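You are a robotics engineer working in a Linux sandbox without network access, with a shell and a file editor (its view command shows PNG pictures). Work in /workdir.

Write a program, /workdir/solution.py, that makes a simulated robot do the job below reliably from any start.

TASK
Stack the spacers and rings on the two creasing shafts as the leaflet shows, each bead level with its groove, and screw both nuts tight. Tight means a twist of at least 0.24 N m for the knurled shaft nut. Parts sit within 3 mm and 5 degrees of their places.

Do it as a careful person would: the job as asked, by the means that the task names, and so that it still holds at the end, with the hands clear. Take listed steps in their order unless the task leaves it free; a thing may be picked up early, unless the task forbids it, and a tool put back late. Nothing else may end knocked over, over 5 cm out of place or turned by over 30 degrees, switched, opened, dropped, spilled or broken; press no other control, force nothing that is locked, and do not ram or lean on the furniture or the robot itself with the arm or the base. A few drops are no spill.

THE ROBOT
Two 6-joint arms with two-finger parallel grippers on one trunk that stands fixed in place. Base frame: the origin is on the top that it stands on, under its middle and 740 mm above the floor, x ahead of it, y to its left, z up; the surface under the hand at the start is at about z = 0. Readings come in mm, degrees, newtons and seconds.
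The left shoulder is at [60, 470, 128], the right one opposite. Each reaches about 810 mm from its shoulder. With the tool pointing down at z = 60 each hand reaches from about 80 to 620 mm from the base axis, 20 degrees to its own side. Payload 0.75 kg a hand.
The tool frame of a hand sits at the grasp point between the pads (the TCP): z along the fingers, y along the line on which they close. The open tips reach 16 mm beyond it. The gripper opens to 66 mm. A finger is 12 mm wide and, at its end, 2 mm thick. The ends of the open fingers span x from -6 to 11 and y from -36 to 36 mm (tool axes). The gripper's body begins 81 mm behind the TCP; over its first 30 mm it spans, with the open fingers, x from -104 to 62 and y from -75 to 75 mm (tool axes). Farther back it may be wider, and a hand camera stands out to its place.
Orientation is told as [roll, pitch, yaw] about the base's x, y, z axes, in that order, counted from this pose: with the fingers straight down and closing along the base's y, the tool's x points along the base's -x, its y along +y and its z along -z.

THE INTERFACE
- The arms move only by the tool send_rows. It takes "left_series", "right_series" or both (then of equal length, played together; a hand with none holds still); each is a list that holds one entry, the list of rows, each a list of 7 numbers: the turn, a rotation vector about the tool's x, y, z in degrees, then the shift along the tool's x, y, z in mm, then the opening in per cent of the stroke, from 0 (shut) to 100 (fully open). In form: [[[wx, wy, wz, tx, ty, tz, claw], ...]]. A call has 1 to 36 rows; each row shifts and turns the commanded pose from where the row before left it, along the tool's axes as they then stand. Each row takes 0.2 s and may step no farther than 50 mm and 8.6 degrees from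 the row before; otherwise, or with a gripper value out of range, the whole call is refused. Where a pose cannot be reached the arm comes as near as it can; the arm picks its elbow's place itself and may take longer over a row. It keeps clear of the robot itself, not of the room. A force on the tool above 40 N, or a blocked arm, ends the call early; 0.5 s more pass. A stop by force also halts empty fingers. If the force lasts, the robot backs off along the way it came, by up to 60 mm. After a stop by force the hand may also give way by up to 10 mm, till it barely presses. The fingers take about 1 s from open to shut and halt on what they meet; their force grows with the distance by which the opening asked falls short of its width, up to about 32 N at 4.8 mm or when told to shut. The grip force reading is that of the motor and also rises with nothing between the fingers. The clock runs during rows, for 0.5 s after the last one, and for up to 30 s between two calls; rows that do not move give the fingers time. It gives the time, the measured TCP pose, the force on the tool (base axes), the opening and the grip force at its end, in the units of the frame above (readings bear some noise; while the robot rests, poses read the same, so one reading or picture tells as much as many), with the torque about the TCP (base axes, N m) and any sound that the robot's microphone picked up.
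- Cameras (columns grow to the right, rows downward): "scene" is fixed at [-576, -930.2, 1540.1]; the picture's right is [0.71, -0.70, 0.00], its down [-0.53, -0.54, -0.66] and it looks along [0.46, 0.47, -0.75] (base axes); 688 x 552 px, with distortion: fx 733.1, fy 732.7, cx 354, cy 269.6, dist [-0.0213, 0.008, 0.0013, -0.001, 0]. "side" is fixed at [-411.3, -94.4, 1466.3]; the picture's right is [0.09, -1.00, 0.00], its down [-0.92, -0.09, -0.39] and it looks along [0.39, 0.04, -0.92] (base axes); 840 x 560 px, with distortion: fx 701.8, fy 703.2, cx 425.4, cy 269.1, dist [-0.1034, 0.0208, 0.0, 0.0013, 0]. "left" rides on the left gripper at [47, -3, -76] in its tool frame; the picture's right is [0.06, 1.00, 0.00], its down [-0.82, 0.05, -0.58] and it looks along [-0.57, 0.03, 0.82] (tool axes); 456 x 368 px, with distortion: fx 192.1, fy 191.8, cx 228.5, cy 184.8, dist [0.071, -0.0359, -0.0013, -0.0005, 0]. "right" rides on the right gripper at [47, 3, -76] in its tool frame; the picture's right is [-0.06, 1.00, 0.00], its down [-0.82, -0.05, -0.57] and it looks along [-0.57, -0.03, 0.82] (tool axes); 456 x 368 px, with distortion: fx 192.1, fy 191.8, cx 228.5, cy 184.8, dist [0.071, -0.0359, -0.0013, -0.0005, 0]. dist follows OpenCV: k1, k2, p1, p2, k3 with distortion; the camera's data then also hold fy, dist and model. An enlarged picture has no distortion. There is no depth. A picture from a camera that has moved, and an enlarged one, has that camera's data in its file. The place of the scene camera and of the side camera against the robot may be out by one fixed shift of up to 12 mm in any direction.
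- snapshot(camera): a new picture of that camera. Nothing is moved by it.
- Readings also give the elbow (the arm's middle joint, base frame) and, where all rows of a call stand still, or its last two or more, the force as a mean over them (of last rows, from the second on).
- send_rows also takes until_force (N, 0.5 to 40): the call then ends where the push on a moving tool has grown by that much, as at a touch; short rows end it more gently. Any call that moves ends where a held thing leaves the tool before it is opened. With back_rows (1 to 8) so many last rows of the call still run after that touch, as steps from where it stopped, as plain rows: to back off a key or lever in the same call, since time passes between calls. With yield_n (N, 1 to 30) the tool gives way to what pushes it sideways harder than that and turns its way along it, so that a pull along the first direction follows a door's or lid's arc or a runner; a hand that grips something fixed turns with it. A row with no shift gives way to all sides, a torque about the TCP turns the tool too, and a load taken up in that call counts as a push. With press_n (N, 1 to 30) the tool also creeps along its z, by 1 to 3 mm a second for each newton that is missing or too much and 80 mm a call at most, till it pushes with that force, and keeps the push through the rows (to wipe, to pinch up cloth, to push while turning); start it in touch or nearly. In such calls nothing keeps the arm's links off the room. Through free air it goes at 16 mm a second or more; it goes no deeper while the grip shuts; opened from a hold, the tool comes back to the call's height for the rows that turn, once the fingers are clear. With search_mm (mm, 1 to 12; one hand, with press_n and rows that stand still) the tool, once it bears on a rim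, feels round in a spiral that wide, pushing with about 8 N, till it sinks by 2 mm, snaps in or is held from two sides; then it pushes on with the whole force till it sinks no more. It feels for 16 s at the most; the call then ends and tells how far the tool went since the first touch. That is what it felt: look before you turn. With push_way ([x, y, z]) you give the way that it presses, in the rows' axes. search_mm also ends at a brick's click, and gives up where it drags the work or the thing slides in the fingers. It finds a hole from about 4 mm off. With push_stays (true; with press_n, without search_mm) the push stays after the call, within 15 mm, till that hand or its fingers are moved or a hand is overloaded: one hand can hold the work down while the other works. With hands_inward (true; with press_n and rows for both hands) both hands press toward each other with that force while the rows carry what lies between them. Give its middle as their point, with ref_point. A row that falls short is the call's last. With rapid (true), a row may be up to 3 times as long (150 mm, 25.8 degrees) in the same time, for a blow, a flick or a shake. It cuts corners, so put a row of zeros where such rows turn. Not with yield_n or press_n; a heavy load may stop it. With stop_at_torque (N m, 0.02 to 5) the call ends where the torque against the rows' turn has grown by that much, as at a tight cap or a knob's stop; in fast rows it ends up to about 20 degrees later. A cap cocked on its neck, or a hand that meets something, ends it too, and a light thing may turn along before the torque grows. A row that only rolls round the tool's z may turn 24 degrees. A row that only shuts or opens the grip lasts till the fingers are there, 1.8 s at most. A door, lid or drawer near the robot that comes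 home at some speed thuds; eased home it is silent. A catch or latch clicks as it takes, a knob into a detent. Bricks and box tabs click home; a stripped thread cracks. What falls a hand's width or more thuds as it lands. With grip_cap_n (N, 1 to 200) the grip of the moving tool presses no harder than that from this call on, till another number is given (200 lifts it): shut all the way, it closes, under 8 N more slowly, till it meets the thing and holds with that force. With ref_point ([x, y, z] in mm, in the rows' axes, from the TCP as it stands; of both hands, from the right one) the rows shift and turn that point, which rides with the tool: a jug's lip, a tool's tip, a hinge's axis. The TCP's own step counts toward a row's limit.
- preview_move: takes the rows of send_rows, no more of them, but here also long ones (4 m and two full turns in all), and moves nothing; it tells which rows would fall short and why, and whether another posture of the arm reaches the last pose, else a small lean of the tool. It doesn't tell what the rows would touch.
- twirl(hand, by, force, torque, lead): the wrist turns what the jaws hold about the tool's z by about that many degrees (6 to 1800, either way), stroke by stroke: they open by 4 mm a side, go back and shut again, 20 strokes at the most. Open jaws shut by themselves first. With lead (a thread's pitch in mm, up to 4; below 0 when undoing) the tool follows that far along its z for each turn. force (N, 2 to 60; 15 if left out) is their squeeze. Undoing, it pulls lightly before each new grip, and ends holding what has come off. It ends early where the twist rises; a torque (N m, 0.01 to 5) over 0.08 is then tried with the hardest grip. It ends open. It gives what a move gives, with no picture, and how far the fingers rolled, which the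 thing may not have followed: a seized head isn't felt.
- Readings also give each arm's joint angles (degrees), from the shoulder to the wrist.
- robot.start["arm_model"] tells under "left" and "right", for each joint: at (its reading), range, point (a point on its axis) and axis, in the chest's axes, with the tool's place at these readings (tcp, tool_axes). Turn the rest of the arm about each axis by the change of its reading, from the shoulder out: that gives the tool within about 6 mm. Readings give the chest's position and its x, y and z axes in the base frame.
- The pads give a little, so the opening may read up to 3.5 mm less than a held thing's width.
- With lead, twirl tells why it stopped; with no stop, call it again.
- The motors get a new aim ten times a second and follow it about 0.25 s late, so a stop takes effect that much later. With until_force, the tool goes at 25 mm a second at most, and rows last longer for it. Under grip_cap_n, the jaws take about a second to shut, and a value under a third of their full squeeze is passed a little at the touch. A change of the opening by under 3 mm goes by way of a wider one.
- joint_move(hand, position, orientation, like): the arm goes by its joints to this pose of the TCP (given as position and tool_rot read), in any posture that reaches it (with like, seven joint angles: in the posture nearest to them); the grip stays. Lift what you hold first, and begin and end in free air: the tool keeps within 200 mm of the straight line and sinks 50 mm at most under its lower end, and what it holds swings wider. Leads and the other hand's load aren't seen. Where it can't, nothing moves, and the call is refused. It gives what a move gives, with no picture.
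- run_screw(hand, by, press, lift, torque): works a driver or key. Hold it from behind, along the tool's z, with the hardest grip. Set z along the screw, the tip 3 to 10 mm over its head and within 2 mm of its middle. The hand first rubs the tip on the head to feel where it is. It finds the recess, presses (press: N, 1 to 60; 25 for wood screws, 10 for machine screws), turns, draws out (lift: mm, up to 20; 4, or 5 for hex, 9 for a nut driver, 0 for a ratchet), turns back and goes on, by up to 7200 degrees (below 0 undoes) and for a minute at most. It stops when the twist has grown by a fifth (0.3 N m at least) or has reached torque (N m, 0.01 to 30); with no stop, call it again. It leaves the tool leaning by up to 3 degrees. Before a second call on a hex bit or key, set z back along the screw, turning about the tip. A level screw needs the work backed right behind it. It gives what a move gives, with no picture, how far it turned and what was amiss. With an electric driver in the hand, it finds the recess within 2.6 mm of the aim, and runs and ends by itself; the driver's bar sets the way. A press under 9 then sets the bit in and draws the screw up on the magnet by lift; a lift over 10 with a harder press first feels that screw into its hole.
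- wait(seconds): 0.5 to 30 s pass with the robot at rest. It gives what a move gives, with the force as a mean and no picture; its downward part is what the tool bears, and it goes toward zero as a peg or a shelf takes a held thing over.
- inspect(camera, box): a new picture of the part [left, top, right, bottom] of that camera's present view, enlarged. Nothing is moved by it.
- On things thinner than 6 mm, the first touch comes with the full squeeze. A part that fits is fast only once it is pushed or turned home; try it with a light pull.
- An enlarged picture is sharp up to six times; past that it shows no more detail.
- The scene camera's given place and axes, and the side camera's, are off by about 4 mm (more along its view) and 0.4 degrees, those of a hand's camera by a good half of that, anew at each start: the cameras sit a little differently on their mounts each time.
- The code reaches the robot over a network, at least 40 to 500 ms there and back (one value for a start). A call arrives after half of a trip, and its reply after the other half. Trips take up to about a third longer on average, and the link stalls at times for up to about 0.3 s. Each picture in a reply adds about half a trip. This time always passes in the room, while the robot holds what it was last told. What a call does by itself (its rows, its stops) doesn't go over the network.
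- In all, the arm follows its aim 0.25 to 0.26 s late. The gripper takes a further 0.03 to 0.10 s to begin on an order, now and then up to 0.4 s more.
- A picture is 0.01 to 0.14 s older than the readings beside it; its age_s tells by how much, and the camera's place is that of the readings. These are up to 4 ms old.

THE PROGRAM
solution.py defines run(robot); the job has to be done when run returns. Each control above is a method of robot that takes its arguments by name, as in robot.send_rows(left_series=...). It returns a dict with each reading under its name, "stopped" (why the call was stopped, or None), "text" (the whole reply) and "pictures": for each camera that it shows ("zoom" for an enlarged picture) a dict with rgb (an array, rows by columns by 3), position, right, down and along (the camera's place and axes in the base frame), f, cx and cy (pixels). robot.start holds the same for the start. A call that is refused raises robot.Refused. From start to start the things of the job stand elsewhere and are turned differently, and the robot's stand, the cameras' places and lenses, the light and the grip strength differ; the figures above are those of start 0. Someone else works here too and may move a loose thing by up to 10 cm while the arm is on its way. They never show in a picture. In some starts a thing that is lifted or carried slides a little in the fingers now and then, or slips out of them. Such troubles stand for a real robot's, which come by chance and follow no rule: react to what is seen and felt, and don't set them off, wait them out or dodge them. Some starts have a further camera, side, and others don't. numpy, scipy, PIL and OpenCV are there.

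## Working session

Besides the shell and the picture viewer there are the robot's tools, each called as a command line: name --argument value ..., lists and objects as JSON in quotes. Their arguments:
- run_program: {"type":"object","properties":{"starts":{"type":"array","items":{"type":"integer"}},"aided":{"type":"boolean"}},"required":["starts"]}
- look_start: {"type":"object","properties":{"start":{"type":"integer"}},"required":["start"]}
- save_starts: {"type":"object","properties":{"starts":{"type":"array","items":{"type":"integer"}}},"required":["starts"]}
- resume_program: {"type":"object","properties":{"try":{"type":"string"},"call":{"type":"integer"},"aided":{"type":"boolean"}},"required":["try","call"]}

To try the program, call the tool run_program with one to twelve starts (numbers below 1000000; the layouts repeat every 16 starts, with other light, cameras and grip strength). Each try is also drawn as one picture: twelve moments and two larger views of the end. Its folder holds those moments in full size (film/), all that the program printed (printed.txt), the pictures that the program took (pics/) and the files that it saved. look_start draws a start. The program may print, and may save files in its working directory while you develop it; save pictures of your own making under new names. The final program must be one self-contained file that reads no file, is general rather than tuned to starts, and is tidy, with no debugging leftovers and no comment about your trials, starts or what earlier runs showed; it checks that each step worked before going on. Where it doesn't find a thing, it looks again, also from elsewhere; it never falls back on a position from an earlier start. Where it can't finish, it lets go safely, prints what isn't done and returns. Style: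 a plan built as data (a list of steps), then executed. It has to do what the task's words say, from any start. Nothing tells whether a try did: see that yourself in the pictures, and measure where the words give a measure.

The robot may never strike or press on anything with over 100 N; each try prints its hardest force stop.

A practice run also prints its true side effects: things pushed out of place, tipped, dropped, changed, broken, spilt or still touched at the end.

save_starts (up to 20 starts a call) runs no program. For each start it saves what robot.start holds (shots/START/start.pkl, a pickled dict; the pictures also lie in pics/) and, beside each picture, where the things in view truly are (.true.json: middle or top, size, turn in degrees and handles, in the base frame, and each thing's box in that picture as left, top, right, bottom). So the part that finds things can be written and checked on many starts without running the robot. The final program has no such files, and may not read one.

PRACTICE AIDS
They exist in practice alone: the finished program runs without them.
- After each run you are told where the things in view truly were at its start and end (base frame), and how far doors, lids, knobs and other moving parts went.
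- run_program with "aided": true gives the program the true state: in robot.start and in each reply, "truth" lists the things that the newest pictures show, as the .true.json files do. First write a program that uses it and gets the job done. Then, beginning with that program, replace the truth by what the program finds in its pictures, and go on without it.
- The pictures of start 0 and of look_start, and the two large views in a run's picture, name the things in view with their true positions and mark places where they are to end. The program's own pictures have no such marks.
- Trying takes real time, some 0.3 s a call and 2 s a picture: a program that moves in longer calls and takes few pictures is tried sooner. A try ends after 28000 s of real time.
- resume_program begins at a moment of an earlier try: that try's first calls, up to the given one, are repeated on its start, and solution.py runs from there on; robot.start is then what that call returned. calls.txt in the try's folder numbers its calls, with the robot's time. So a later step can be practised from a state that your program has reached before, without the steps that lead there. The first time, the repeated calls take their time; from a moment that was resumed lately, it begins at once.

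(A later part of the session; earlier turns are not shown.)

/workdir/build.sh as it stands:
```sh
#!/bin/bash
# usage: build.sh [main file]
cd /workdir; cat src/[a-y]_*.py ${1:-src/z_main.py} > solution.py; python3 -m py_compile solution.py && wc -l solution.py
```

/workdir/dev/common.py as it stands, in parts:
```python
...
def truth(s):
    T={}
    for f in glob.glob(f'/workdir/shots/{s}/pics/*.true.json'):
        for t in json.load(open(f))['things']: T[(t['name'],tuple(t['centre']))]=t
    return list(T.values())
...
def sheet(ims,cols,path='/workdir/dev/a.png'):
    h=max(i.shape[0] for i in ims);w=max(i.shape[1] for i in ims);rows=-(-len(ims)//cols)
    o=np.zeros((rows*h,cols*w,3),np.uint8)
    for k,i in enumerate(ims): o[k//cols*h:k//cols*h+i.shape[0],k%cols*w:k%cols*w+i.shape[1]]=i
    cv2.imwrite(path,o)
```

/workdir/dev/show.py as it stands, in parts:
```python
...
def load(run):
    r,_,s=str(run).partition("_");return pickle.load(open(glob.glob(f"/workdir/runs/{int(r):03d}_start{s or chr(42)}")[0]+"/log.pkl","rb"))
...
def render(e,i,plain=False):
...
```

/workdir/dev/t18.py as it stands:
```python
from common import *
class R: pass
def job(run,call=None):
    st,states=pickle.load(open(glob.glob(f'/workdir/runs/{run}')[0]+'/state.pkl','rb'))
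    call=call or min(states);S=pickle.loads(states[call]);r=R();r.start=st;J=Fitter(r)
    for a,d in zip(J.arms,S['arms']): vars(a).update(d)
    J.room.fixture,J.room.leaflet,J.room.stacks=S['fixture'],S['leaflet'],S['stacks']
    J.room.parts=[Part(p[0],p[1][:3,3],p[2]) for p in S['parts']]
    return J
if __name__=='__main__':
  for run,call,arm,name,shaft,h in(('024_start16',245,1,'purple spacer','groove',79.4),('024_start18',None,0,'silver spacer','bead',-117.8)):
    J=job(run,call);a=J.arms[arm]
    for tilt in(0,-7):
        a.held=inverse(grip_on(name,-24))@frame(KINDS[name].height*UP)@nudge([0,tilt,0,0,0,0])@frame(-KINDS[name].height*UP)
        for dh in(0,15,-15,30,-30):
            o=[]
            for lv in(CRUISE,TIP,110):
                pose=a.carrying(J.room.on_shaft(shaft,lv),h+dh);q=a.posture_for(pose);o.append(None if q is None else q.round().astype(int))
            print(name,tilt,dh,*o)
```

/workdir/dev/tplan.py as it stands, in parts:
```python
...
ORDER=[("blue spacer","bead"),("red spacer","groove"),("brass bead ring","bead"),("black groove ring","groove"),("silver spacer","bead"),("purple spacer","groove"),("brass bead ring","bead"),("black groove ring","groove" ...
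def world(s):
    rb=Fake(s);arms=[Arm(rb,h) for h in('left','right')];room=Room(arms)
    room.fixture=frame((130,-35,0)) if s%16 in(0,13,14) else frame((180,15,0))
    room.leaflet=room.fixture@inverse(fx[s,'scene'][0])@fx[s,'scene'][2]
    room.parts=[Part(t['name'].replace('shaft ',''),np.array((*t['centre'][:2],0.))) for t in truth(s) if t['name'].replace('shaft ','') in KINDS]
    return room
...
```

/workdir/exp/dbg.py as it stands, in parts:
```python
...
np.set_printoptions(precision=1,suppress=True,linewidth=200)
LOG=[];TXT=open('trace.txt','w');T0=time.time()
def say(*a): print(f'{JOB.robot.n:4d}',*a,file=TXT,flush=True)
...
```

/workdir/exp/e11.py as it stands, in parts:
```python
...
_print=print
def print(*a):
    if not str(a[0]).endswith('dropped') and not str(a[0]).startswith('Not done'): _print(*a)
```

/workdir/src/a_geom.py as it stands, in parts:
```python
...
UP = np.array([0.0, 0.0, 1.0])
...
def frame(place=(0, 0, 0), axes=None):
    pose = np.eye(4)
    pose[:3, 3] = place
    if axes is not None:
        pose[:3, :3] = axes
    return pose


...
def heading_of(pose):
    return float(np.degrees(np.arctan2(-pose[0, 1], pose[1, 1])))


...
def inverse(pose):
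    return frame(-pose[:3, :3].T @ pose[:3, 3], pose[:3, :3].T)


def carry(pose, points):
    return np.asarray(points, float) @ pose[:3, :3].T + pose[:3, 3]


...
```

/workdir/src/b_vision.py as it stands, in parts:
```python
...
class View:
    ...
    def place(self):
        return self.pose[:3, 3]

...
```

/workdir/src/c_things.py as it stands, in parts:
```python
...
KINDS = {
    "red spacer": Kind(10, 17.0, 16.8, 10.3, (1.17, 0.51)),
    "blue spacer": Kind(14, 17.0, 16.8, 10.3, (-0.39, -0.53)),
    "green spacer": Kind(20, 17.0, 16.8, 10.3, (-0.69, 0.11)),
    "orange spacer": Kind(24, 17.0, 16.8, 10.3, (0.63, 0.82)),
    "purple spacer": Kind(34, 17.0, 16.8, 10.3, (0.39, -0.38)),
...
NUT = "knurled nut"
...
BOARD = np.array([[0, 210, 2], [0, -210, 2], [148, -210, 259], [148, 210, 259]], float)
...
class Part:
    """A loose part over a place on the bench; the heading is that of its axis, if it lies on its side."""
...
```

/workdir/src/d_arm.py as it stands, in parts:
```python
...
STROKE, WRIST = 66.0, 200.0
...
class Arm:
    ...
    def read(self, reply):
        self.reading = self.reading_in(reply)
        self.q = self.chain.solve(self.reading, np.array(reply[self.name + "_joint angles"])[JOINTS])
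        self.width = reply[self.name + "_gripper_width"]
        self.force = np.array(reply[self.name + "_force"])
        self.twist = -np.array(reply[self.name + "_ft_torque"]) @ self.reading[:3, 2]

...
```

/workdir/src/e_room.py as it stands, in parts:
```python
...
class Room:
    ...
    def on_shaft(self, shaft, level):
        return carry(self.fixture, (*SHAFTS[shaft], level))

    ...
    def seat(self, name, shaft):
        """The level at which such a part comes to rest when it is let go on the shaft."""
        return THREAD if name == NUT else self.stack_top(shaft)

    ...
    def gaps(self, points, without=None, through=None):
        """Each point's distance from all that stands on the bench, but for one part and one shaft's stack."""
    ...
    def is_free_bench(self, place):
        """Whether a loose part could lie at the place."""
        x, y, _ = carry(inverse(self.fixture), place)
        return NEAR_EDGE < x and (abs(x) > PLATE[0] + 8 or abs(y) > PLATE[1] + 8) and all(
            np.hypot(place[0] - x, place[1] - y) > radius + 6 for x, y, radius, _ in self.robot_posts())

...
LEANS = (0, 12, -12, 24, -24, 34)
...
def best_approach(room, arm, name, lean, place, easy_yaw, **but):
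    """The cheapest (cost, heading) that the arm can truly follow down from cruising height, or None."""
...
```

run_program --starts '[21,22,23,24]' --aided true

```text
start 21: the program ran to its end; ended at 7 s after 4 calls; force stops 0; side effects: none; picture: runs/026_start21/film.png
truly, at the start (base frame, mm): blue spacer middle [360.0, -148.0, 7.0], turned -113.0 degrees; brass bead ring middle [106.0, 308.0, 7.0], turned -157.0 degrees; silver spacer middle [300.0, -35.0, 21.0], turned -111.0 degrees; brass bead ring middle [68.0, 92.0, 7.0], turned 87.0 degrees; orange spacer middle [211.0, 388.0, 12.0], turned 165.0 degrees; red spacer middle [296.0, 77.0, 5.0], turned 40.0 degrees; black groove ring middle [126.0, -162.0, 11.0], turned -28.0 degrees; purple spacer middle [-16.0, -98.0, 17.0], turned 130.0 degrees; black groove ring middle [275.0, -313.0, 11.0], turned -159.0 degrees; green spacer middle [274.0, -152.0, 10.0], turned -96.0 degrees; knurled shaft nut middle [218.0, 241.0, 8.0], turned 57.0 degrees; knurled shaft nut middle [103.0, -317.0, 8.0], turned -58.0 degrees; leaflet middle [443.0, 127.0, 133.0], turned -87.0 degrees; rubber feed roller middle [252.0, -635.0, 24.0], turned 180.0 degrees; roller rest middle [215.0, -635.0, 14.0], turned -90.0 degrees; brass glue roller middle [180.0, -641.0, 25.0], turned 180.0 degrees
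truly, at the end (base frame, mm): blue spacer middle [360.0, -148.0, 7.0], turned -113.0 degrees; brass bead ring middle [106.0, 308.0, 7.0], turned -157.0 degrees; silver spacer middle [300.0, -35.0, 21.0], turned -111.0 degrees; brass bead ring middle [68.0, 92.0, 7.0], turned 87.0 degrees; orange spacer middle [211.0, 388.0, 12.0], turned 165.0 degrees; red spacer middle [296.0, 77.0, 5.0], turned 40.0 degrees; black groove ring middle [126.0, -162.0, 11.0], turned -28.0 degrees; purple spacer middle [-16.0, -98.0, 17.0], turned 130.0 degrees; black groove ring middle [275.0, -313.0, 11.0], turned -159.0 degrees; green spacer middle [274.0, -152.0, 10.0], turned -96.0 degrees; knurled shaft nut middle [218.0, 241.0, 8.0], turned 57.0 degrees; knurled shaft nut middle [103.0, -317.0, 8.0], turned -58.0 degrees; rubber feed roller middle [252.0, -635.0, 24.0], turned 180.0 degrees; roller rest middle [215.0, -635.0, 14.0], turned -90.0 degrees; brass glue roller middle [180.0, -641.0, 25.0], turned 180.0 degrees; leaflet middle [443.0, 127.0, 133.0], turned -87.0 degrees
ance(name,str) else '-',round(f.score,2),f.count,step_of(inverse(expected)@f.pose),'z',f.pose[2,3].round(1))
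    ~~~^^^^^^^^^^^^^^^^^^^^^^^^^^^^^^^^^^^^^^^^^^^^^^^^^^^^^^^^^^^^^^^^^^^^^^^^^^^^^^^^^^^^^^^^^^^^^^^^^^^^^^^^^^^^^^^^^^^^^^^^^^^^^^^^^^^^^^^^^^^^^^^^^^^^
  File "solution.py", line 1767, in say
    def say(*a): print(f'{JOB.robot.n:4d}',*a,file=TXT,flush=True)
                 ~~~~~^^^^^^^^^^^^^^^^^^^^^^^^^^^^^^^^^^^^^^^^^^^^
TypeError: print() got an unexpected keyword argument 'file'

start 22: the program ran to its end; ended at 5 s after 4 calls; force stops 0; side effects: none; picture: runs/026_start22/film.png
truly, at the start (base frame, mm): blue spacer middle [60.0, -332.0, 7.0], turned -120.0 degrees; brass bead ring middle [74.0, 151.0, 7.0], turned 98.0 degrees; silver spacer middle [297.0, -22.0, 21.0], turned 171.0 degrees; brass bead ring middle [44.0, 263.0, 7.0], turned -174.0 degrees; orange spacer middle [263.0, 169.0, 12.0], turned 118.0 degrees; red spacer middle [205.0, 254.0, 5.0], turned 3.0 degrees; black groove ring middle [385.0, -249.0, 11.0], turned 75.0 degrees; purple spacer middle [307.0, -102.0, 17.0], turned 167.0 degrees; black groove ring middle [150.0, -208.0, 11.0], turned -108.0 degrees; green spacer middle [16.0, -261.0, 10.0], turned 112.0 degrees; knurled shaft nut middle [0.0, 154.0, 8.0], turned 50.0 degrees; knurled shaft nut middle [72.0, -161.0, 8.0], turned -57.0 degrees; rubber feed roller middle [252.0, -635.0, 24.0], turned 180.0 degrees; roller rest middle [215.0, -635.0, 14.0], turned -90.0 degrees; brass glue roller middle [180.0, -641.0, 25.0], turned 180.0 degrees; glue trough middle [70.0, -645.0, 14.0], turned -90.0 degrees
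truly, at the end (base frame, mm): blue spacer middle [60.0, -332.0, 7.0], turned -120.0 degrees; brass bead ring middle [74.0, 151.0, 7.0], turned 98.0 degrees; silver spacer middle [297.0, -22.0, 21.0], turned 171.0 degrees; brass bead ring middle [44.0, 263.0, 7.0], turned -174.0 degrees; orange spacer middle [263.0, 169.0, 12.0], turned 118.0 degrees; red spacer middle [205.0, 254.0, 5.0], turned 3.0 degrees; black groove ring middle [385.0, -249.0, 11.0], turned 75.0 degrees; purple spacer middle [307.0, -102.0, 17.0], turned 167.0 degrees; black groove ring middle [150.0, -208.0, 11.0], turned -108.0 degrees; green spacer middle [16.0, -261.0, 10.0], turned 112.0 degrees; knurled shaft nut middle [0.0, 154.0, 8.0], turned 50.0 degrees; knurled shaft nut middle [72.0, -161.0, 8.0], turned -57.0 degrees; rubber feed roller middle [252.0, -635.0, 24.0], turned 180.0 degrees; roller rest middle [215.0, -635.0, 14.0], turned -90.0 degrees; brass glue roller middle [180.0, -641.0, 25.0], turned 180.0 degrees; glue trough middle [70.0, -645.0, 14.0], turned -90.0 degrees
ance(name,str) else '-',round(f.score,2),f.count,step_of(inverse(expected)@f.pose),'z',f.pose[2,3].round(1))
    ~~~^^^^^^^^^^^^^^^^^^^^^^^^^^^^^^^^^^^^^^^^^^^^^^^^^^^^^^^^^^^^^^^^^^^^^^^^^^^^^^^^^^^^^^^^^^^^^^^^^^^^^^^^^^^^^^^^^^^^^^^^^^^^^^^^^^^^^^^^^^^^^^^^^^^^
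  File "solution.py", line 1767, in say
    def say(*a): print(f'{JOB.robot.n:4d}',*a,file=TXT,flush=True)
                 ~~~~~^^^^^^^^^^^^^^^^^^^^^^^^^^^^^^^^^^^^^^^^^^^^
TypeError: print() got an unexpected keyword argument 'file'

start 23: the program ran to its end; ended at 5 s after 4 calls; force stops 0; side effects: none; picture: runs/026_start23/film.png
truly, at the start (base frame, mm): blue spacer middle [259.0, -303.0, 7.0], turned 152.0 degrees; brass bead ring middle [80.0, 159.0, 7.0], turned 152.0 degrees; silver spacer middle [290.0, -21.0, 21.0], turned -121.0 degrees; brass bead ring middle [347.0, 332.0, 7.0], turned -112.0 degrees; orange spacer middle [293.0, 85.0, 12.0], turned 159.0 degrees; red spacer middle [282.0, 232.0, 5.0], turned -19.0 degrees; black groove ring middle [114.0, -153.0, 11.0], turned 89.0 degrees; purple spacer middle [190.0, -184.0, 17.0], turned -6.0 degrees; black groove ring middle [69.0, -226.0, 11.0], turned -17.0 degrees; green spacer middle [9.0, -156.0, 10.0], turned 28.0 degrees; knurled shaft nut middle [171.0, 335.0, 8.0], turned -156.0 degrees; knurled shaft nut middle [267.0, -218.0, 8.0], turned 31.0 degrees; rubber feed roller middle [252.0, -635.0, 24.0], turned 180.0 degrees; roller rest middle [215.0, -635.0, 14.0], turned -90.0 degrees; brass glue roller middle [180.0, -641.0, 25.0], turned 180.0 degrees; glue trough middle [70.0, -645.0, 14.0], turned -90.0 degrees
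truly, at the end (base frame, mm): blue spacer middle [259.0, -303.0, 7.0], turned 152.0 degrees; brass bead ring middle [80.0, 159.0, 7.0], turned 152.0 degrees; silver spacer middle [290.0, -21.0, 21.0], turned -121.0 degrees; brass bead ring middle [347.0, 332.0, 7.0], turned -112.0 degrees; orange spacer middle [293.0, 85.0, 12.0], turned 159.0 degrees; red spacer middle [282.0, 232.0, 5.0], turned -19.0 degrees; black groove ring middle [114.0, -153.0, 11.0], turned 89.0 degrees; purple spacer middle [190.0, -184.0, 17.0], turned -6.0 degrees; black groove ring middle [69.0, -226.0, 11.0], turned -17.0 degrees; green spacer middle [9.0, -156.0, 10.0], turned 28.0 degrees; knurled shaft nut middle [171.0, 335.0, 8.0], turned -156.0 degrees; knurled shaft nut middle [267.0, -218.0, 8.0], turned 31.0 degrees; rubber feed roller middle [252.0, -635.0, 24.0], turned 180.0 degrees; roller rest middle [215.0, -635.0, 14.0], turned -90.0 degrees; brass glue roller middle [180.0, -641.0, 25.0], turned 180.0 degrees; glue trough middle [70.0, -645.0, 14.0], turned -90.0 degrees
ance(name,str) else '-',round(f.score,2),f.count,step_of(inverse(expected)@f.pose),'z',f.pose[2,3].round(1))
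    ~~~^^^^^^^^^^^^^^^^^^^^^^^^^^^^^^^^^^^^^^^^^^^^^^^^^^^^^^^^^^^^^^^^^^^^^^^^^^^^^^^^^^^^^^^^^^^^^^^^^^^^^^^^^^^^^^^^^^^^^^^^^^^^^^^^^^^^^^^^^^^^^^^^^^^^
  File "solution.py", line 1767, in say
    def say(*a): print(f'{JOB.robot.n:4d}',*a,file=TXT,flush=True)
                 ~~~~~^^^^^^^^^^^^^^^^^^^^^^^^^^^^^^^^^^^^^^^^^^^^
TypeError: print() got an unexpected keyword argument 'file'

start 24: the program ran to its end; ended at 5 s after 4 calls; force stops 0; side effects: none; picture: runs/026_start24/film.png
truly, at the start (base frame, mm): blue spacer middle [217.0, -168.0, 7.0], turned -41.0 degrees; brass bead ring middle [187.0, 207.0, 7.0], turned 38.0 degrees; silver spacer middle [417.0, 266.0, 21.0], turned -16.0 degrees; brass bead ring middle [36.0, 306.0, 7.0], turned 106.0 degrees; orange spacer middle [159.0, 295.0, 12.0], turned -42.0 degrees; red spacer middle [19.0, 110.0, 5.0], turned 152.0 degrees; black groove ring middle [275.0, -383.0, 11.0], turned -21.0 degrees; purple spacer middle [293.0, 13.0, 17.0], turned -26.0 degrees; black groove ring middle [-25.0, -123.0, 11.0], turned 101.0 degrees; green spacer middle [124.0, -162.0, 10.0], turned 177.0 degrees; knurled shaft nut middle [276.0, 119.0, 8.0], turned 82.0 degrees; knurled shaft nut middle [156.0, -281.0, 8.0], turned 10.0 degrees; rubber feed roller middle [252.0, -635.0, 24.0], turned 180.0 degrees; roller rest middle [215.0, -635.0, 14.0], turned -90.0 degrees; brass glue roller middle [180.0, -641.0, 25.0], turned 180.0 degrees; glue trough middle [70.0, -645.0, 14.0], turned -90.0 degrees
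truly, at the end (base frame, mm): blue spacer middle [217.0, -168.0, 7.0], turned -41.0 degrees; brass bead ring middle [187.0, 207.0, 7.0], turned 38.0 degrees; silver spacer middle [417.0, 266.0, 21.0], turned -16.0 degrees; brass bead ring middle [36.0, 306.0, 7.0], turned 106.0 degrees; orange spacer middle [159.0, 295.0, 12.0], turned -42.0 degrees; red spacer middle [19.0, 110.0, 5.0], turned 152.0 degrees; black groove ring middle [275.0, -383.0, 11.0], turned -21.0 degrees; purple spacer middle [293.0, 13.0, 17.0], turned -26.0 degrees; black groove ring middle [-25.0, -123.0, 11.0], turned 101.0 degrees; green spacer middle [124.0, -162.0, 10.0], turned 177.0 degrees; knurled shaft nut middle [276.0, 119.0, 8.0], turned 82.0 degrees; knurled shaft nut middle [156.0, -281.0, 8.0], turned 10.0 degrees; rubber feed roller middle [252.0, -635.0, 24.0], turned 180.0 degrees; roller rest middle [215.0, -635.0, 14.0], turned -90.0 degrees; brass glue roller middle [180.0, -641.0, 25.0], turned 180.0 degrees; glue trough middle [70.0, -645.0, 14.0], turned -90.0 degrees
ance(name,str) else '-',round(f.score,2),f.count,step_of(inverse(expected)@f.pose),'z',f.pose[2,3].round(1))
    ~~~^^^^^^^^^^^^^^^^^^^^^^^^^^^^^^^^^^^^^^^^^^^^^^^^^^^^^^^^^^^^^^^^^^^^^^^^^^^^^^^^^^^^^^^^^^^^^^^^^^^^^^^^^^^^^^^^^^^^^^^^^^^^^^^^^^^^^^^^^^^^^^^^^^^^
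  File "solution.py", line 1767, in say
    def say(*a): print(f'{JOB.robot.n:4d}',*a,file=TXT,flush=True)
                 ~~~~~^^^^^^^^^^^^^^^^^^^^^^^^^^^^^^^^^^^^^^^^^^^^
TypeError: print() got an unexpected keyword argument 'file'
```

```bash
cd /workdir; python3 - <<'E'
p='exp/e11.py';s=open(p).read()
s=s.replace("def print(*a):\n    if not","def print(*a,**k):\n    if k: _print(*a,**k)\n    elif not")
open(p,'w').write(s)
E
./build.sh "src/z_main.py exp/dbg.py exp/e11.py"
```

```text
1869 solution.py
```

run_program --starts '[21,22,23,24]' --aided true

```text
start 21: the program ran to its end; ended at 318 s after 170 calls; force stops 0; side effects: none; picture: runs/027_start21/film.png
truly, at the start (base frame, mm): blue spacer middle [360.0, -148.0, 7.0], turned -113.0 degrees; brass bead ring middle [106.0, 308.0, 7.0], turned -157.0 degrees; silver spacer middle [300.0, -35.0, 21.0], turned -111.0 degrees; brass bead ring middle [68.0, 92.0, 7.0], turned 87.0 degrees; orange spacer middle [211.0, 388.0, 12.0], turned 165.0 degrees; red spacer middle [296.0, 77.0, 5.0], turned 40.0 degrees; black groove ring middle [126.0, -162.0, 11.0], turned -28.0 degrees; purple spacer middle [-16.0, -98.0, 17.0], turned 130.0 degrees; black groove ring middle [275.0, -313.0, 11.0], turned -159.0 degrees; green spacer middle [274.0, -152.0, 10.0], turned -96.0 degrees; knurled shaft nut middle [218.0, 241.0, 8.0], turned 57.0 degrees; knurled shaft nut middle [103.0, -317.0, 8.0], turned -58.0 degrees; leaflet middle [443.0, 127.0, 133.0], turned -87.0 degrees; rubber feed roller middle [252.0, -635.0, 24.0], turned 180.0 degrees; roller rest middle [215.0, -635.0, 14.0], turned -90.0 degrees; brass glue roller middle [180.0, -641.0, 25.0], turned 180.0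 degrees
truly, at the end (base frame, mm): blue spacer middle [180.0, 70.0, 47.0], turned -84.0 degrees; brass bead ring middle [106.0, 308.0, 7.0], turned -157.0 degrees; silver spacer middle [300.0, -35.0, 21.0], turned -111.0 degrees; brass bead ring middle [68.0, 92.0, 7.0], turned 87.0 degrees; orange spacer middle [211.0, 388.0, 12.0], turned 165.0 degrees; red spacer middle [326.0, 0.0, 5.0], turned -168.0 degrees; black groove ring middle [126.0, -162.0, 11.0], turned -28.0 degrees; purple spacer middle [-16.0, -98.0, 17.0], turned 130.0 degrees; black groove ring middle [275.0, -313.0, 11.0], turned -159.0 degrees; green spacer middle [274.0, -152.0, 10.0], turned -96.0 degrees; knurled shaft nut middle [218.0, 241.0, 8.0], turned 57.0 degrees; knurled shaft nut middle [103.0, -317.0, 8.0], turned -58.0 degrees; rubber feed roller middle [252.0, -635.0, 24.0], turned 180.0 degrees; roller rest middle [215.0, -635.0, 14.0], turned -90.0 degrees; brass glue roller middle [180.0, -641.0, 25.0], turned 180.0 degrees; leaflet middle [443.0, 127.0, 133.0], turned -87.0 degrees
Setback in 'put the blue spacer on the bead shaft': the pose is out of reach
Setback in 'put the red spacer on the groove shaft': the red spacer lies where no hand can take it
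Setback in 'put the red spacer on the groove shaft': the red spacer lies where no hand can take it
Setback in 'put the red spacer on the groove shaft': the red spacer lies where no hand can take it
Setback in 'put the red spacer on the groove shaft': the red spacer lies where no hand can take it
Setback in 'put the red spacer on the groove shaft': the red spacer lies where no hand can take it
Setback in 'put the red spacer on the groove shaft': the red spacer lies where no hand can take it
Setback in 'put the red spacer on the groove shaft': the red spacer lies where no hand can take it

start 22: the program ran to its end; ended at 725 s after 373 calls; force stops 0; side effects: none; picture: runs/027_start22/film.png
truly, at the start (base frame, mm): blue spacer middle [60.0, -332.0, 7.0], turned -120.0 degrees; brass bead ring middle [74.0, 151.0, 7.0], turned 98.0 degrees; silver spacer middle [297.0, -22.0, 21.0], turned 171.0 degrees; brass bead ring middle [44.0, 263.0, 7.0], turned -174.0 degrees; orange spacer middle [263.0, 169.0, 12.0], turned 118.0 degrees; red spacer middle [205.0, 254.0, 5.0], turned 3.0 degrees; black groove ring middle [385.0, -249.0, 11.0], turned 75.0 degrees; purple spacer middle [307.0, -102.0, 17.0], turned 167.0 degrees; black groove ring middle [150.0, -208.0, 11.0], turned -108.0 degrees; green spacer middle [16.0, -261.0, 10.0], turned 112.0 degrees; knurled shaft nut middle [0.0, 154.0, 8.0], turned 50.0 degrees; knurled shaft nut middle [72.0, -161.0, 8.0], turned -57.0 degrees; rubber feed roller middle [252.0, -635.0, 24.0], turned 180.0 degrees; roller rest middle [215.0, -635.0, 14.0], turned -90.0 degrees; brass glue roller middle [180.0, -641.0, 25.0], turned 180.0 degrees; glue trough middle [70.0, -645.0, 14.0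], turned -90.0 degrees
truly, at the end (base frame, mm): blue spacer middle [180.0, 70.0, 47.0], turned 60.0 degrees; brass bead ring middle [74.0, 151.0, 7.0], turned 98.0 degrees; silver spacer middle [297.0, -22.0, 21.0], turned 171.0 degrees; brass bead ring middle [44.0, 263.0, 7.0], turned -174.0 degrees; orange spacer middle [263.0, 169.0, 12.0], turned 118.0 degrees; red spacer middle [125.0, 627.0, 17.0], turned 97.0 degrees; black groove ring middle [385.0, -249.0, 11.0], turned 75.0 degrees; purple spacer middle [307.0, -102.0, 17.0], turned 167.0 degrees; black groove ring middle [150.0, -208.0, 11.0], turned -108.0 degrees; green spacer middle [16.0, -261.0, 10.0], turned 112.0 degrees; knurled shaft nut middle [0.0, 154.0, 8.0], turned 50.0 degrees; knurled shaft nut middle [72.0, -161.0, 8.0], turned -57.0 degrees; rubber feed roller middle [252.0, -635.0, 24.0], turned 180.0 degrees; roller rest middle [215.0, -635.0, 14.0], turned -90.0 degrees; brass glue roller middle [180.0, -641.0, 25.0], turned 180.0 degrees
Setback in 'put the red spacer on the groove shaft': no red spacer is in sight
Setback in 'put the red spacer on the groove shaft': no red spacer is in sight
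Setback in 'put the red spacer on the groove shaft': no red spacer is in sight
Setback in 'put the red spacer on the groove shaft': no red spacer is in sight
Setback in 'put the red spacer on the groove shaft': no red spacer is in sight
Setback in 'put the red spacer on the groove shaft': no red spacer is in sight
Setback in 'put the red spacer on the groove shaft': no red spacer is in sight

start 23: the program ran to its end; ended at 1419 s after 819 calls; force stops 0; side effects: crease bead on the floor; crease groove was dropped, not set down; crease silver was dropped, not set down; crease bead was dropped, not set down; picture: runs/027_start23/film.png
truly, at the start (base frame, mm): blue spacer middle [259.0, -303.0, 7.0], turned 152.0 degrees; brass bead ring middle [80.0, 159.0, 7.0], turned 152.0 degrees; silver spacer middle [290.0, -21.0, 21.0], turned -121.0 degrees; brass bead ring middle [347.0, 332.0, 7.0], turned -112.0 degrees; orange spacer middle [293.0, 85.0, 12.0], turned 159.0 degrees; red spacer middle [282.0, 232.0, 5.0], turned -19.0 degrees; black groove ring middle [114.0, -153.0, 11.0], turned 89.0 degrees; purple spacer middle [190.0, -184.0, 17.0], turned -6.0 degrees; black groove ring middle [69.0, -226.0, 11.0], turned -17.0 degrees; green spacer middle [9.0, -156.0, 10.0], turned 28.0 degrees; knurled shaft nut middle [171.0, 335.0, 8.0], turned -156.0 degrees; knurled shaft nut middle [267.0, -218.0, 8.0], turned 31.0 degrees; rubber feed roller middle [252.0, -635.0, 24.0], turned 180.0 degrees; roller rest middle [215.0, -635.0, 14.0], turned -90.0 degrees; brass glue roller middle [180.0, -641.0, 25.0], turned 180.0 degrees; glue trough middle [70.0, -645.0, 14.0], turned -90.0 degrees
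truly, at the end (base frame, mm): blue spacer middle [180.0, 70.0, 47.0], turned 69.0 degrees; brass bead ring middle [-387.0, 564.0, -733.0], turned 148.0 degrees; silver spacer middle [180.0, 70.0, 89.0], turned -101.0 degrees; brass bead ring middle [180.0, 70.0, 61.0], turned -178.0 degrees; orange spacer middle [300.0, 97.0, 12.0], turned 167.0 degrees; red spacer middle [180.0, -40.0, 45.0], turned -113.0 degrees; black groove ring middle [108.0, -167.0, 11.0], turned 105.0 degrees; purple spacer middle [180.0, -40.0, 89.0], turned -60.0 degrees; black groove ring middle [180.0, -40.0, 61.0], turned -150.0 degrees; green spacer middle [9.0, -156.0, 10.0], turned 28.0 degrees; knurled shaft nut middle [171.0, 335.0, 8.0], turned -156.0 degrees; knurled shaft nut middle [267.0, -218.0, 8.0], turned 31.0 degrees; rubber feed roller middle [252.0, -635.0, 24.0], turned 180.0 degrees; roller rest middle [215.0, -635.0, 14.0], turned -90.0 degrees; brass glue roller middle [180.0, -641.0, 25.0], turned 180.0 degrees; glue trough middle [70.0, -645.0, 14.0], turned -90.0 degrees
Setback in 'put the silver spacer on the bead shaft': the silver spacer lies where no hand can take it
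Setback in 'put the silver spacer on the bead shaft': the silver spacer is not where it was
Setback in 'put the brass bead ring on the bead shaft': no brass bead ring is in sight
Setback in 'put the brass bead ring on the bead shaft': no brass bead ring is in sight
Setback in 'put the brass bead ring on the bead shaft': no brass bead ring is in sight
Setback in 'put the brass bead ring on the bead shaft': no brass bead ring is in sight
Setback in 'put the brass bead ring on the bead shaft': no brass bead ring is in sight
Setback in 'put the brass bead ring on the bead shaft': no brass bead ring is in sight
Setback in 'put the brass bead ring on the bead shaft': no brass bead ring is in sight
Setback in 'put the brass bead ring on the bead shaft': no brass bead ring is in sight

start 24: the program ran to its end; ended at 1620 s after 1159 calls; force stops 0; side effects: crease nut was dropped, not set down; crease groove was dropped, not set down; crease groove was dropped, not set down; crease bead was dropped, not set down; picture: runs/027_start24/film.png
truly, at the start (base frame, mm): blue spacer middle [217.0, -168.0, 7.0], turned -41.0 degrees; brass bead ring middle [187.0, 207.0, 7.0], turned 38.0 degrees; silver spacer middle [417.0, 266.0, 21.0], turned -16.0 degrees; brass bead ring middle [36.0, 306.0, 7.0], turned 106.0 degrees; orange spacer middle [159.0, 295.0, 12.0], turned -42.0 degrees; red spacer middle [19.0, 110.0, 5.0], turned 152.0 degrees; black groove ring middle [275.0, -383.0, 11.0], turned -21.0 degrees; purple spacer middle [293.0, 13.0, 17.0], turned -26.0 degrees; black groove ring middle [-25.0, -123.0, 11.0], turned 101.0 degrees; green spacer middle [124.0, -162.0, 10.0], turned 177.0 degrees; knurled shaft nut middle [276.0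, 119.0, 8.0], turned 82.0 degrees; knurled shaft nut middle [156.0, -281.0, 8.0], turned 10.0 degrees; rubber feed roller middle [252.0, -635.0, 24.0], turned 180.0 degrees; roller rest middle [215.0, -635.0, 14.0], turned -90.0 degrees; brass glue roller middle [180.0, -641.0, 25.0], turned 180.0 degrees; glue trough middle [70.0, -645.0, 14.0], turned -90.0 degrees
truly, at the end (base frame, mm): blue spacer middle [180.0, 70.0, 47.0], turned 32.0 degrees; brass bead ring middle [180.0, 70.0, 61.0], turned 4.0 degrees; silver spacer middle [180.0, 70.0, 89.0], turned -149.0 degrees; brass bead ring middle [180.0, 70.0, 117.0], turned -66.0 degrees; orange spacer middle [180.0, 70.0, 136.0], turned -107.0 degrees; red spacer middle [180.0, -40.0, 45.0], turned 94.0 degrees; black groove ring middle [180.0, -40.0, 61.0], turned -77.0 degrees; purple spacer middle [180.0, -40.0, 89.0], turned -151.0 degrees; black groove ring middle [180.0, -40.0, 117.0], turned 131.0 degrees; green spacer middle [180.0, -40.0, 138.0], turned 143.0 degrees; knurled shaft nut middle [180.0, 70.0, 156.0], turned -145.0 degrees; knurled shaft nut middle [156.0, -281.0, 8.0], turned 10.0 degrees; rubber feed roller middle [252.0, -635.0, 24.0], turned 180.0 degrees; roller rest middle [215.0, -635.0, 14.0], turned -90.0 degrees; brass glue roller middle [180.0, -641.0, 25.0], turned 180.0 degrees
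Setback in 'put the nut on the bead shaft': the knurled nut is not down on its seat
Setback in 'put the nut on the bead shaft': the knurled nut is not down on its seat
Setback in 'put the nut on the bead shaft': the knurled nut is not down on its seat
Setback in 'put the nut on the bead shaft': the knurled nut is not down on its seat
Setback in 'put the nut on the bead shaft': the knurled nut is not down on its seat
Setback in 'put the nut on the bead shaft': the knurled nut is not down on its seat
Setback in 'put the nut on the bead shaft': the knurled nut is not down on its seat
```

```bash
cd /workdir; grep -n "DROP\|stand_up\|relay\|TROUBLE" runs/027_start2[34]/trace.txt | cut -d/ -f2- | sed 's/trace.txt//' | cut -c10-100 | head -64; grep -A75 "DROP knurled" runs/027_start24/trace.txt | grep -v "slide \(pick\|settle\)\|parts" | cut -c1-150 | head -60
```

```text
23/:44:  66 DROP blue spacer [ 217.7 -335.    41.7]
23/:45:  67 TROUBLE dropped
23/:98: 124 DROP red spacer [259.7 114.1 210.4]
23/:100: 125 TROUBLE dropped
23/:156: 184 DROP brass bead ring [158.8  86.6 195.6]
23/:158: 185 TROUBLE dropped
23/:275: 317 DROP black groove ring [122.9 -99.3 205.6]
23/:277: 318 TROUBLE dropped
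23/:330: 374 DROP silver spacer [282.2 -11.3 200. ]
23/:332: 375 TROUBLE dropped
23/:347: 389 stand_up silver spacer
23/:348: 389 TROUBLE the silver spacer lies where no hand can take it
23/:353: 393 stand_up silver spacer
23/:382: 424 TROUBLE the silver spacer is not where it was
23/:437: 483 DROP purple spacer [ 185.  -252.4   45.5]
23/:438: 484 TROUBLE dropped
23/:445: 489 stand_up purple spacer
23/:528: 576 TROUBLE no brass bead ring is in sight
23/:562: 610 TROUBLE no brass bead ring is in sight
23/:596: 645 TROUBLE no brass bead ring is in sight
23/:630: 679 TROUBLE no brass bead ring is in sight
23/:664: 713 TROUBLE no brass bead ring is in sight
23/:698: 747 TROUBLE no brass bead ring is in sight
23/:732: 782 TROUBLE no brass bead ring is in sight
23/:766: 816 TROUBLE no brass bead ring is in sight
24/:48:  70 DROP blue spacer [ 279.7 -219.7   42.4]
24/:49:  71 TROUBLE dropped
24/:109: 135 DROP red spacer [ 76.5 178.6  44.9]
24/:110: 136 TROUBLE dropped
24/:165: 194 DROP brass bead ring [253.3 263.7  45.4]
24/:166: 195 TROUBLE dropped
24/:217: 250 DROP black groove ring [ 268.6 -179.6  202.4]
24/:219: 251 TROUBLE dropped
24/:277: 313 DROP silver spacer [247.9 292.6  50.8]
24/:278: 314 TROUBLE dropped
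24/:285: 319 stand_up silver spacer
24/:358: 399 DROP purple spacer [272.7  48.1  49.1]
24/:359: 400 TROUBLE dropped
24/:414: 461 DROP brass bead ring [122.4 119.8 202.7]
24/:415: 462 TROUBLE dropped
24/:473: 522 DROP black groove ring [ -20.  -132.8  197.2]
24/:475: 523 TROUBLE dropped
24/:527: 579 DROP orange spacer [190.8 257.3  45.6]
24/:528: 580 TROUBLE dropped
24/:629: 688 DROP knurled nut [225.2  82.1 197.4]
24/:631: 689 TROUBLE dropped
24/:713: 783 TROUBLE the knurled nut is not down on its seat
24/:765: 846 TROUBLE the knurled nut is not down on its seat
24/:815: 907 TROUBLE the knurled nut is not down on its seat
24/:866: 969 TROUBLE the knurled nut is not down on its seat
24/:916:1030 TROUBLE the knurled nut is not down on its seat
24/:968:1093 TROUBLE the knurled nut is not down on its seat
24/:1020:1156 TROUBLE the knurled nut is not down on its seat
 688 DROP knurled nut [225.2  82.1 197.4]
 689     TEXT 1017.3 heard: thud
 689 TROUBLE dropped
 689 let_go
 689 release left
 691 stack knurled nut bead
 691 look_over left [225.3  81.9   0. ]
 693 pick knurled nut ('left', -12, 55, -74)
 697   #171 examine knu 0.85 99 [ 0.  -0.  -0.  -2.2 -0.7 -2.8] z -2.3
 699   #172 examine knu 0.74 97 [ 0.1 -0.1 -0.  -0.9 -0.2  0.8] z -1.5
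 706   #173 check_load knu 0.66 85 [ 0.2  1.1 -0.   0.2  0.1  0.6] z 45.9
 706 bring_over left bead -74.15473380824001
 707     slide rise z 213.1 err [1.1 0.5 0.8] [ 0.1  0.1 -0.1] F [ 0.7 -0.1 -7.9] w 34.6
 709   #174 check_load knu 0.63 84 [-0.7 -0.8  0.   0.3  1.2  1.5] z 193.1
 710   #175 sight_fixture - 0.71 227 [-0.2  0.3 -0.1 -1.   0.1  0.7] z 0.7
 711     slide bring_over z 204.6 err [ 0.8 -1.5  0.5] [ 0.  -0.2  0.2] F [  5.9 -16.6   4.5] w 34.5
 712   #176 check_load knu 0.66 84 [-0.   0.3  0.  -0.2 -0.1  0.3] z 189.4
 713     slide lower z 196.4 err [-0.1 -0.4 -0.2] [-0.1  0.   0.2] F [  5.6 -17.9   2.9] w 34.5
 714     slide lower z 189.4 err [-0.7  0.4  2.9] [ 0.  -0.1 -0.1] F [  4.7 -13.9   3.5] w 34.5
 715     slide lower z 189.4 err [-0.3  0.4  0.2] [-0.1 -0.1 -0.1] F [ 2.4 -8.2  3.4] w 34.5
 716     slide lower z 178.4 err [-0.2 -0.2  1.6] [ 0.1 -0.3  0. ] F [ 0.3 -2.1  3.5] w 34.5
 717   #177 check_load knu 0.69 85 [-0.2  0.1 -0.   0.1  0.  -0.1] z 164.2
 718     slide lower z 174.7 err [-0.5  0.3 -0.5] [0.  0.1 0. ] F [ 1.9 -3.1  4.8] w 34.5
 718 release left
 720     slide rise z 210.0 err [ 0.3 -0.2 -2.3] [ 0.   0.2 -0.2] F [-4.3 13.8 -5.1] w 51.5
 722   #178 sight_fixture - 0.62 231 [-0.   0.1 -0.1 -0.4 -0.9 -0.2] z -0.2
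 723   #179 level_of knu 0.15 91 [ 0.   0.   0.   0.3  0.2 -1.7] z 156.3
 725   #180 sight_fixture - 0.88 78 [ 0.   0.   0.1 -0.5  0.2  0.4] z 0.4
 726   #181 level_of knu 0.0 0 [0. 0. 0. 0. 0. 0.] z 158.0
 728   #182 sight_fixture - 0.67 480 [ 0.1 -0.1 -0.   1.7  1.8  0.2] z 0.2
 729   #183 level_of knu 0.18 110 [ 0.   0.   0.  -0.2 -0.  -2.4] z 155.6
 729 press_level left knurled nut bead -90.0
 731     slide press_level z 206.2 err [-0.5  0.7 -1.1] [0.2 0.1 0.4] F [ 0.5 -1.4 -6.6] w 24.8
 736     slide press_level z 194.2 err [ 0.8 -2.2  4.6] [-0.5 -0.  -0.4] F [-0.3 -2.1  5. ] w 24.8
 737     slide press_level z 190.2 err [ 1.2  0.4 -1.1] [ 0.  -0.  -0.1] F [ 0.8 -2.9  4.5] w 24.8
 738     slide rise z 211.0 err [-0.8  1.6 -4.1] [ 0.7 -0.1 -0. ] F [-1.5  5.2 -6.1] w 24.8
 740   #184 sight_fixture - 0.64 395 [ 0.  -0.1 -0.  -0.5 -0.1  0.2] z 0.2
 741   #185 level_of knu 0.13 110 [ 0.   0.  -0.  -0.2 -0.1 -1.8] z 156.2
 743   #186 sight_fixture - 0.85 85 [-0.1  0.   0.2  0.2 -0.5  0.2] z 0.2
 744   #187 level_of knu 0.0 0 [0. 0. 0. 0. 0. 0.] z 158.0
 746   #188 sight_fixture - 0.67 481 [ 0.  -0.1  0.   2.9  3.2  1.5] z 1.5
 747   #189 level_of knu 0.18 110 [ 0.   0.  -0.  -0.3  0.  -2.8] z 155.2
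 747 press_level left knurled nut bead -0.0
 749     slide press_level z 206.2 err [ 0.8 -0.2 -0.1] [ 0.  -0.3  0. ] F [  4.3 -14.4   3.8] w 24.7
 754     slide press_level z 194.2 err [ 0.3 -1.4  1.1] [ 0.1 -0.3 -0.1] F [ 1.4 -4.2  4.9] w 24.7
 755     slide press_level z 190.2 err [-0.4 -1.3  0.3] [ 0.1 -0.2 -0.1] F [ 1.6 -6.6  4.9] w 24.7
 756     slide rise z 211.0 err [-1.   2.6 -4.7] [0.  0.9 0.2] F [-0.1  1.9 -5.5] w 24.7
 758   #190 sight_fixture - 0.6 396 [-0.  -0.1 -0.  -0.  -0.2 -0. ] z -0.0
 759   #191 level_of knu 0.14 110 [ 0.   0.   0.  -0.2 -0.  -1.8] z 156.2
 761   #192 sight_fixture - 0.79 88 [-0.1 -0.   0.1 -0.4 -0.8 -0.1] z -0.1
 762   #193 level_of knu 0.0 0 [0. 0. 0. 0. 0. 0.] z 158.0
 764   #194 sight_fixture - 0.67 480 [ 0.1 -0.1  0.1  2.1  1.8  0.6] z 0.6
 765   #195 level_of knu 0.18 110 [ 0.   0.   0.  -0.3 -0.1 -2.5] z 155.5
 765 press_level left knurled nut bead -45.0
 767     slide press_level z 206.2 err [ 3.7  0.7 -1. ] [-0.   0.3 -0.1] F [ 1.5 -5.5 -2.3] w 24.4
 772     slide press_level z 194.2 err [ 0.8 -1.3  1. ] [ 0.  -0.  -0.1] F [  4.5 -14.    3.5] w 24.4
```

```bash
cd /workdir/dev; cat > t22.py <<'E'
from show import *
L=load('27_24')
for i in (165,168,171,174,179,185):
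    T=L[i]['truth'];T=T if isinstance(T,list) else T['things']
    print(i,L[i]['who'],[(t['centre'],t['tilt']) for t in T if 'nut' in t['name']])
print([t for t in T if 'nut' in t['name']][0])
ids=[i for i,e in enumerate(L) if e['who']=='examine' and e['name']==NUT];print(ids)
ims=[render(L[i],i,True) for i in ids[:4]+[174,179]]
sheet([cv2.resize(i,None,fx=.8,fy=.8) for i in ims],3)
E
python3 t22.py
```

```text
165 parts [([276.0, 119.0, 8.0], 0), ([156.0, -281.0, 8.0], 0)]
168 examine [([276.0, 119.0, 8.0], 0), ([156.0, -281.0, 8.0], 0)]
171 examine [([217.0, 155.0, 8.0], 180), ([156.0, -281.0, 8.0], 0)]
174 check_load [([188.0, 49.0, 199.0], 179), ([156.0, -281.0, 8.0], 0)]
179 level_of [([180.0, 70.0, 156.0], 180), ([156.0, -281.0, 8.0], 0)]
185 level_of [([180.0, 70.0, 156.0], 180), ([156.0, -281.0, 8.0], 0)]
{'name': 'knurled shaft nut', 'centre': [180.0, 70.0, 156.0], 'size': [36.0, 36.0, 15.0], 'yaw': -145.0, 'tilt': 180, 'foot_top_z': [148.0, 163.0]}
[167, 168, 171, 172]
```

View /workdir/dev/a.png

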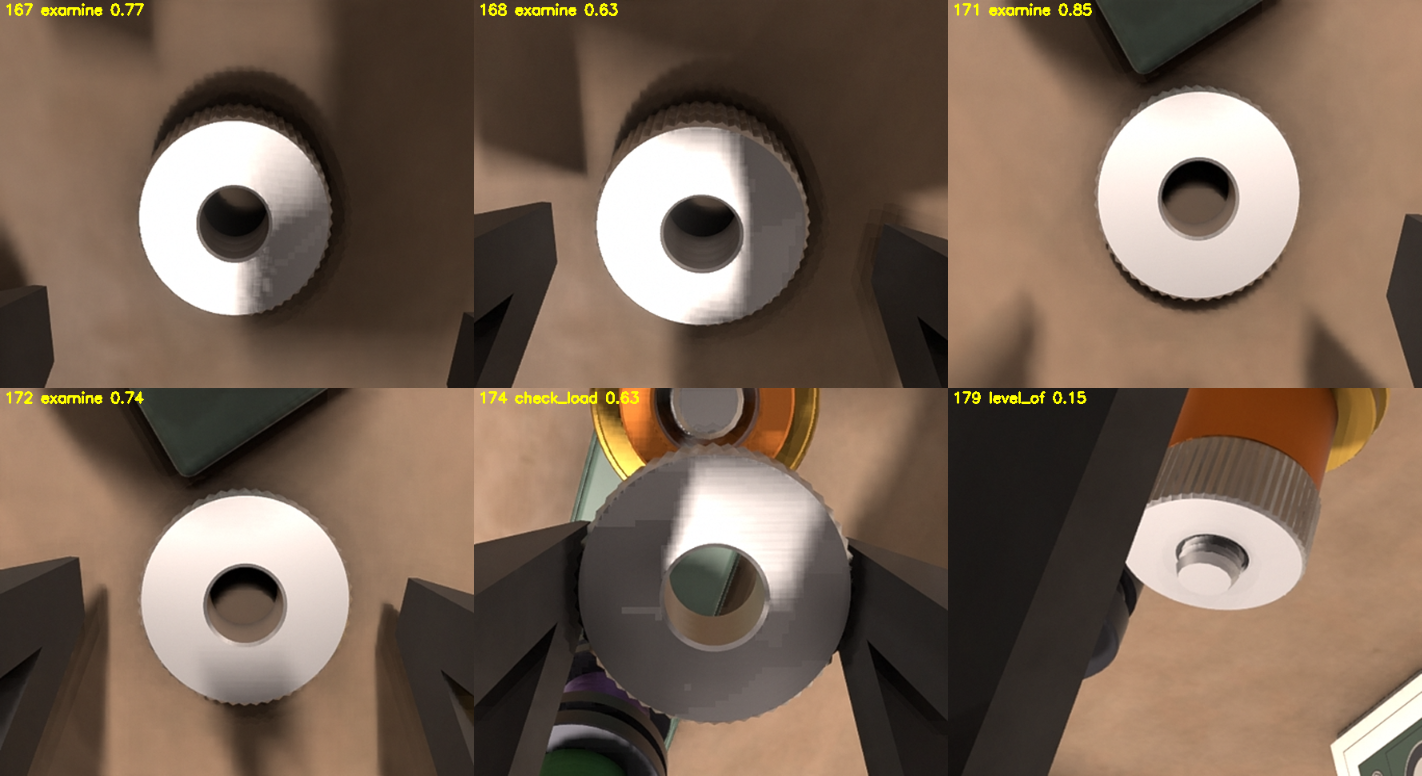

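```bash
cd /workdir/dev; cat > t23.py <<'E'
from tplan import *
import collections
rng=np.random.default_rng(int(sys.argv[1]));C=collections.Counter()
def feasible(room,p):
    return any(best_approach(room,arm,p.name,lean,p.place,110,without=p) for lean in LEANS for arm in room.arms)
for k in range(400):
    s=int(rng.integers(16));room=world(s);n=int(rng.integers(12));name=ORDER[n][0]
    for nm,sh in ORDER[:n+1]:
        p=[p for p in room.parts if p.name==nm][0];room.parts.remove(p)
        room.stacks[sh].append((nm,room.seat(nm,sh)))
    room.stacks[sh].pop()
    while True:
        pl=p.place+rng.uniform(0,1)*(room.on_shaft(sh,0)-p.place)+np.r_[rng.normal(0,45,2),0]
        if room.gaps(pl[None]+3*UP)[0]>KINDS[name].radius and room.is_free_bench(pl): break
    p=Part(name,pl);room.parts.append(p)
    if feasible(room,p): C['ok']+=1;continue
    o=opening_for;opening_for=lambda name:min(STROKE,2*KINDS[name].radius+8);a=feasible(room,p);opening_for=o
    P=room.parts;room.parts=[p];b=feasible(room,p);room.parts=P
    C[('narrow' if a else '')+('alone' if b else '')]+=1
    if not b: print(s,name,carry(inverse(room.fixture),pl).round(),a)
print(C)
E
export OMP_NUM_THREADS=1; (python3 t23.py 1 > /tmp/a.txt &  python3 t23.py 2 > /tmp/b.txt; wait); cat /tmp/a.txt /tmp/b.txt | tail -50
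```

```text
6 blue spacer [-120. -362.    0.] False
3 knurled nut [-117.  -49.    0.] False
Counter({'ok': 397, '': 2, 'alone': 1})
0 purple spacer [ -23. -312.    0.] False
15 black groove ring [ -48. -377.    0.] False
13 red spacer [-60.  64.   0.] False
Counter({'ok': 396, '': 3, 'alone': 1})
```

```bash
cd /workdir/dev; grep "parts\|TROUBLE\|relay" ../runs/027_start21/trace.txt | tail -8 | cut -c1-200; cat > t24.py <<'E'
from t18 import *
st,states=pickle.load(open('/workdir/runs/027_start21/state.pkl','rb'));J=job('027_start21',max(states));room=J.room
p=[p for p in room.parts if p.name[:3]=='red'][0];print(p.place,room.leaflet[:3,3],heading_of(room.leaflet),[(q.name[:3],q.place[:2].round()) for q in room.parts if np.linalg.norm(q.place-p.place)<120])
for keep in (True,False):
  if not keep: room.parts=[p]
  for arm in room.arms: print([ (lean,np.round(best_approach(room,arm,p.name,lean,p.place*(1,1,0),110,without=p) or 0)) for lean in LEANS])
E
python3 t24.py
```

```text
 159 relay red spacer [174.6 -38.5 110. ] groove
 159 TROUBLE the red spacer lies where no hand can take it
 163   #47 parts [('gre', 0.96, 268, -150), ('sil', 0.93, 294, -33), ('red', 0.91, 320, 2)]
 163 relay red spacer [174.6 -38.5 110. ] groove
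 163 TROUBLE the red spacer lies where no hand can take it
 167   #48 parts [('gre', 0.96, 268, -150), ('sil', 0.91, 294, -33), ('red', 0.91, 320, 2)]
 167 relay red spacer [174.6 -38.5 110. ] groove
 167 TROUBLE the red spacer lies where no hand can take it
[320.41   2.06   0.21] [336.29 116.33  14.14] 2.455290628375421 [('sil', array([294., -33.])), ('red', array([320.,   2.]))]
[(0, np.int64(0)), (12, np.int64(0)), (-12, np.int64(0)), (24, np.int64(0)), (-24, np.int64(0)), (34, np.int64(0))]
[(0, np.int64(0)), (12, np.int64(0)), (-12, np.int64(0)), (24, np.int64(0)), (-24, np.int64(0)), (34, np.int64(0))]
[(0, np.int64(0)), (12, np.int64(0)), (-12, np.int64(0)), (24, np.int64(0)), (-24, np.int64(0)), (34, np.int64(0))]
[(0, np.int64(0)), (12, np.int64(0)), (-12, np.int64(0)), (24, np.int64(0)), (-24, np.int64(0)), (34, np.int64(0))]
```

```bash
cd /workdir/dev; cat > t25.py <<'E'
from t18 import *
for d in sorted(glob.glob('/workdir/runs/02[0345]_*')):
    r=d.split('/')[-1];s=int(r.split('start')[1]);J=job(r);room=J.room
    T=[t for k in (s%16,s%16+16) for t in truth(k) if t['name']=='leaflet']
    F=frame((130,-35,0)) if s%16 in(0,13,14) else frame((180,15,0))
    P=F@inverse(room.fixture)@room.leaflet
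    if T: print(s,(carry(P,BOARD.mean(0))-T[0]['centre']).round(),round(heading_of(P)-T[0]['yaw']-90),end=' | ')
E
python3 t25.py
```

```text
1 [-23.   0.   4.] 0 | 13 [-21.   0.   7.] 0 | 14 [-21.   4.   8.] 0 | 4 [-29.  -3.  10.] -1 | 7 [-25.  -4.  12.] 0 | 12 [-23.   2.   5.] 0 | 15 [-26.  -2.  10.] 0 | 16 [-24.   1.   9.] 0 | 17 [-29.  -5.  10.] -1 | 20 [-22.  -1.  15.] 0 | 21 [-27.  -8.  11.] -1 | 23 [-29.  -7.   8.] 0 | 
```

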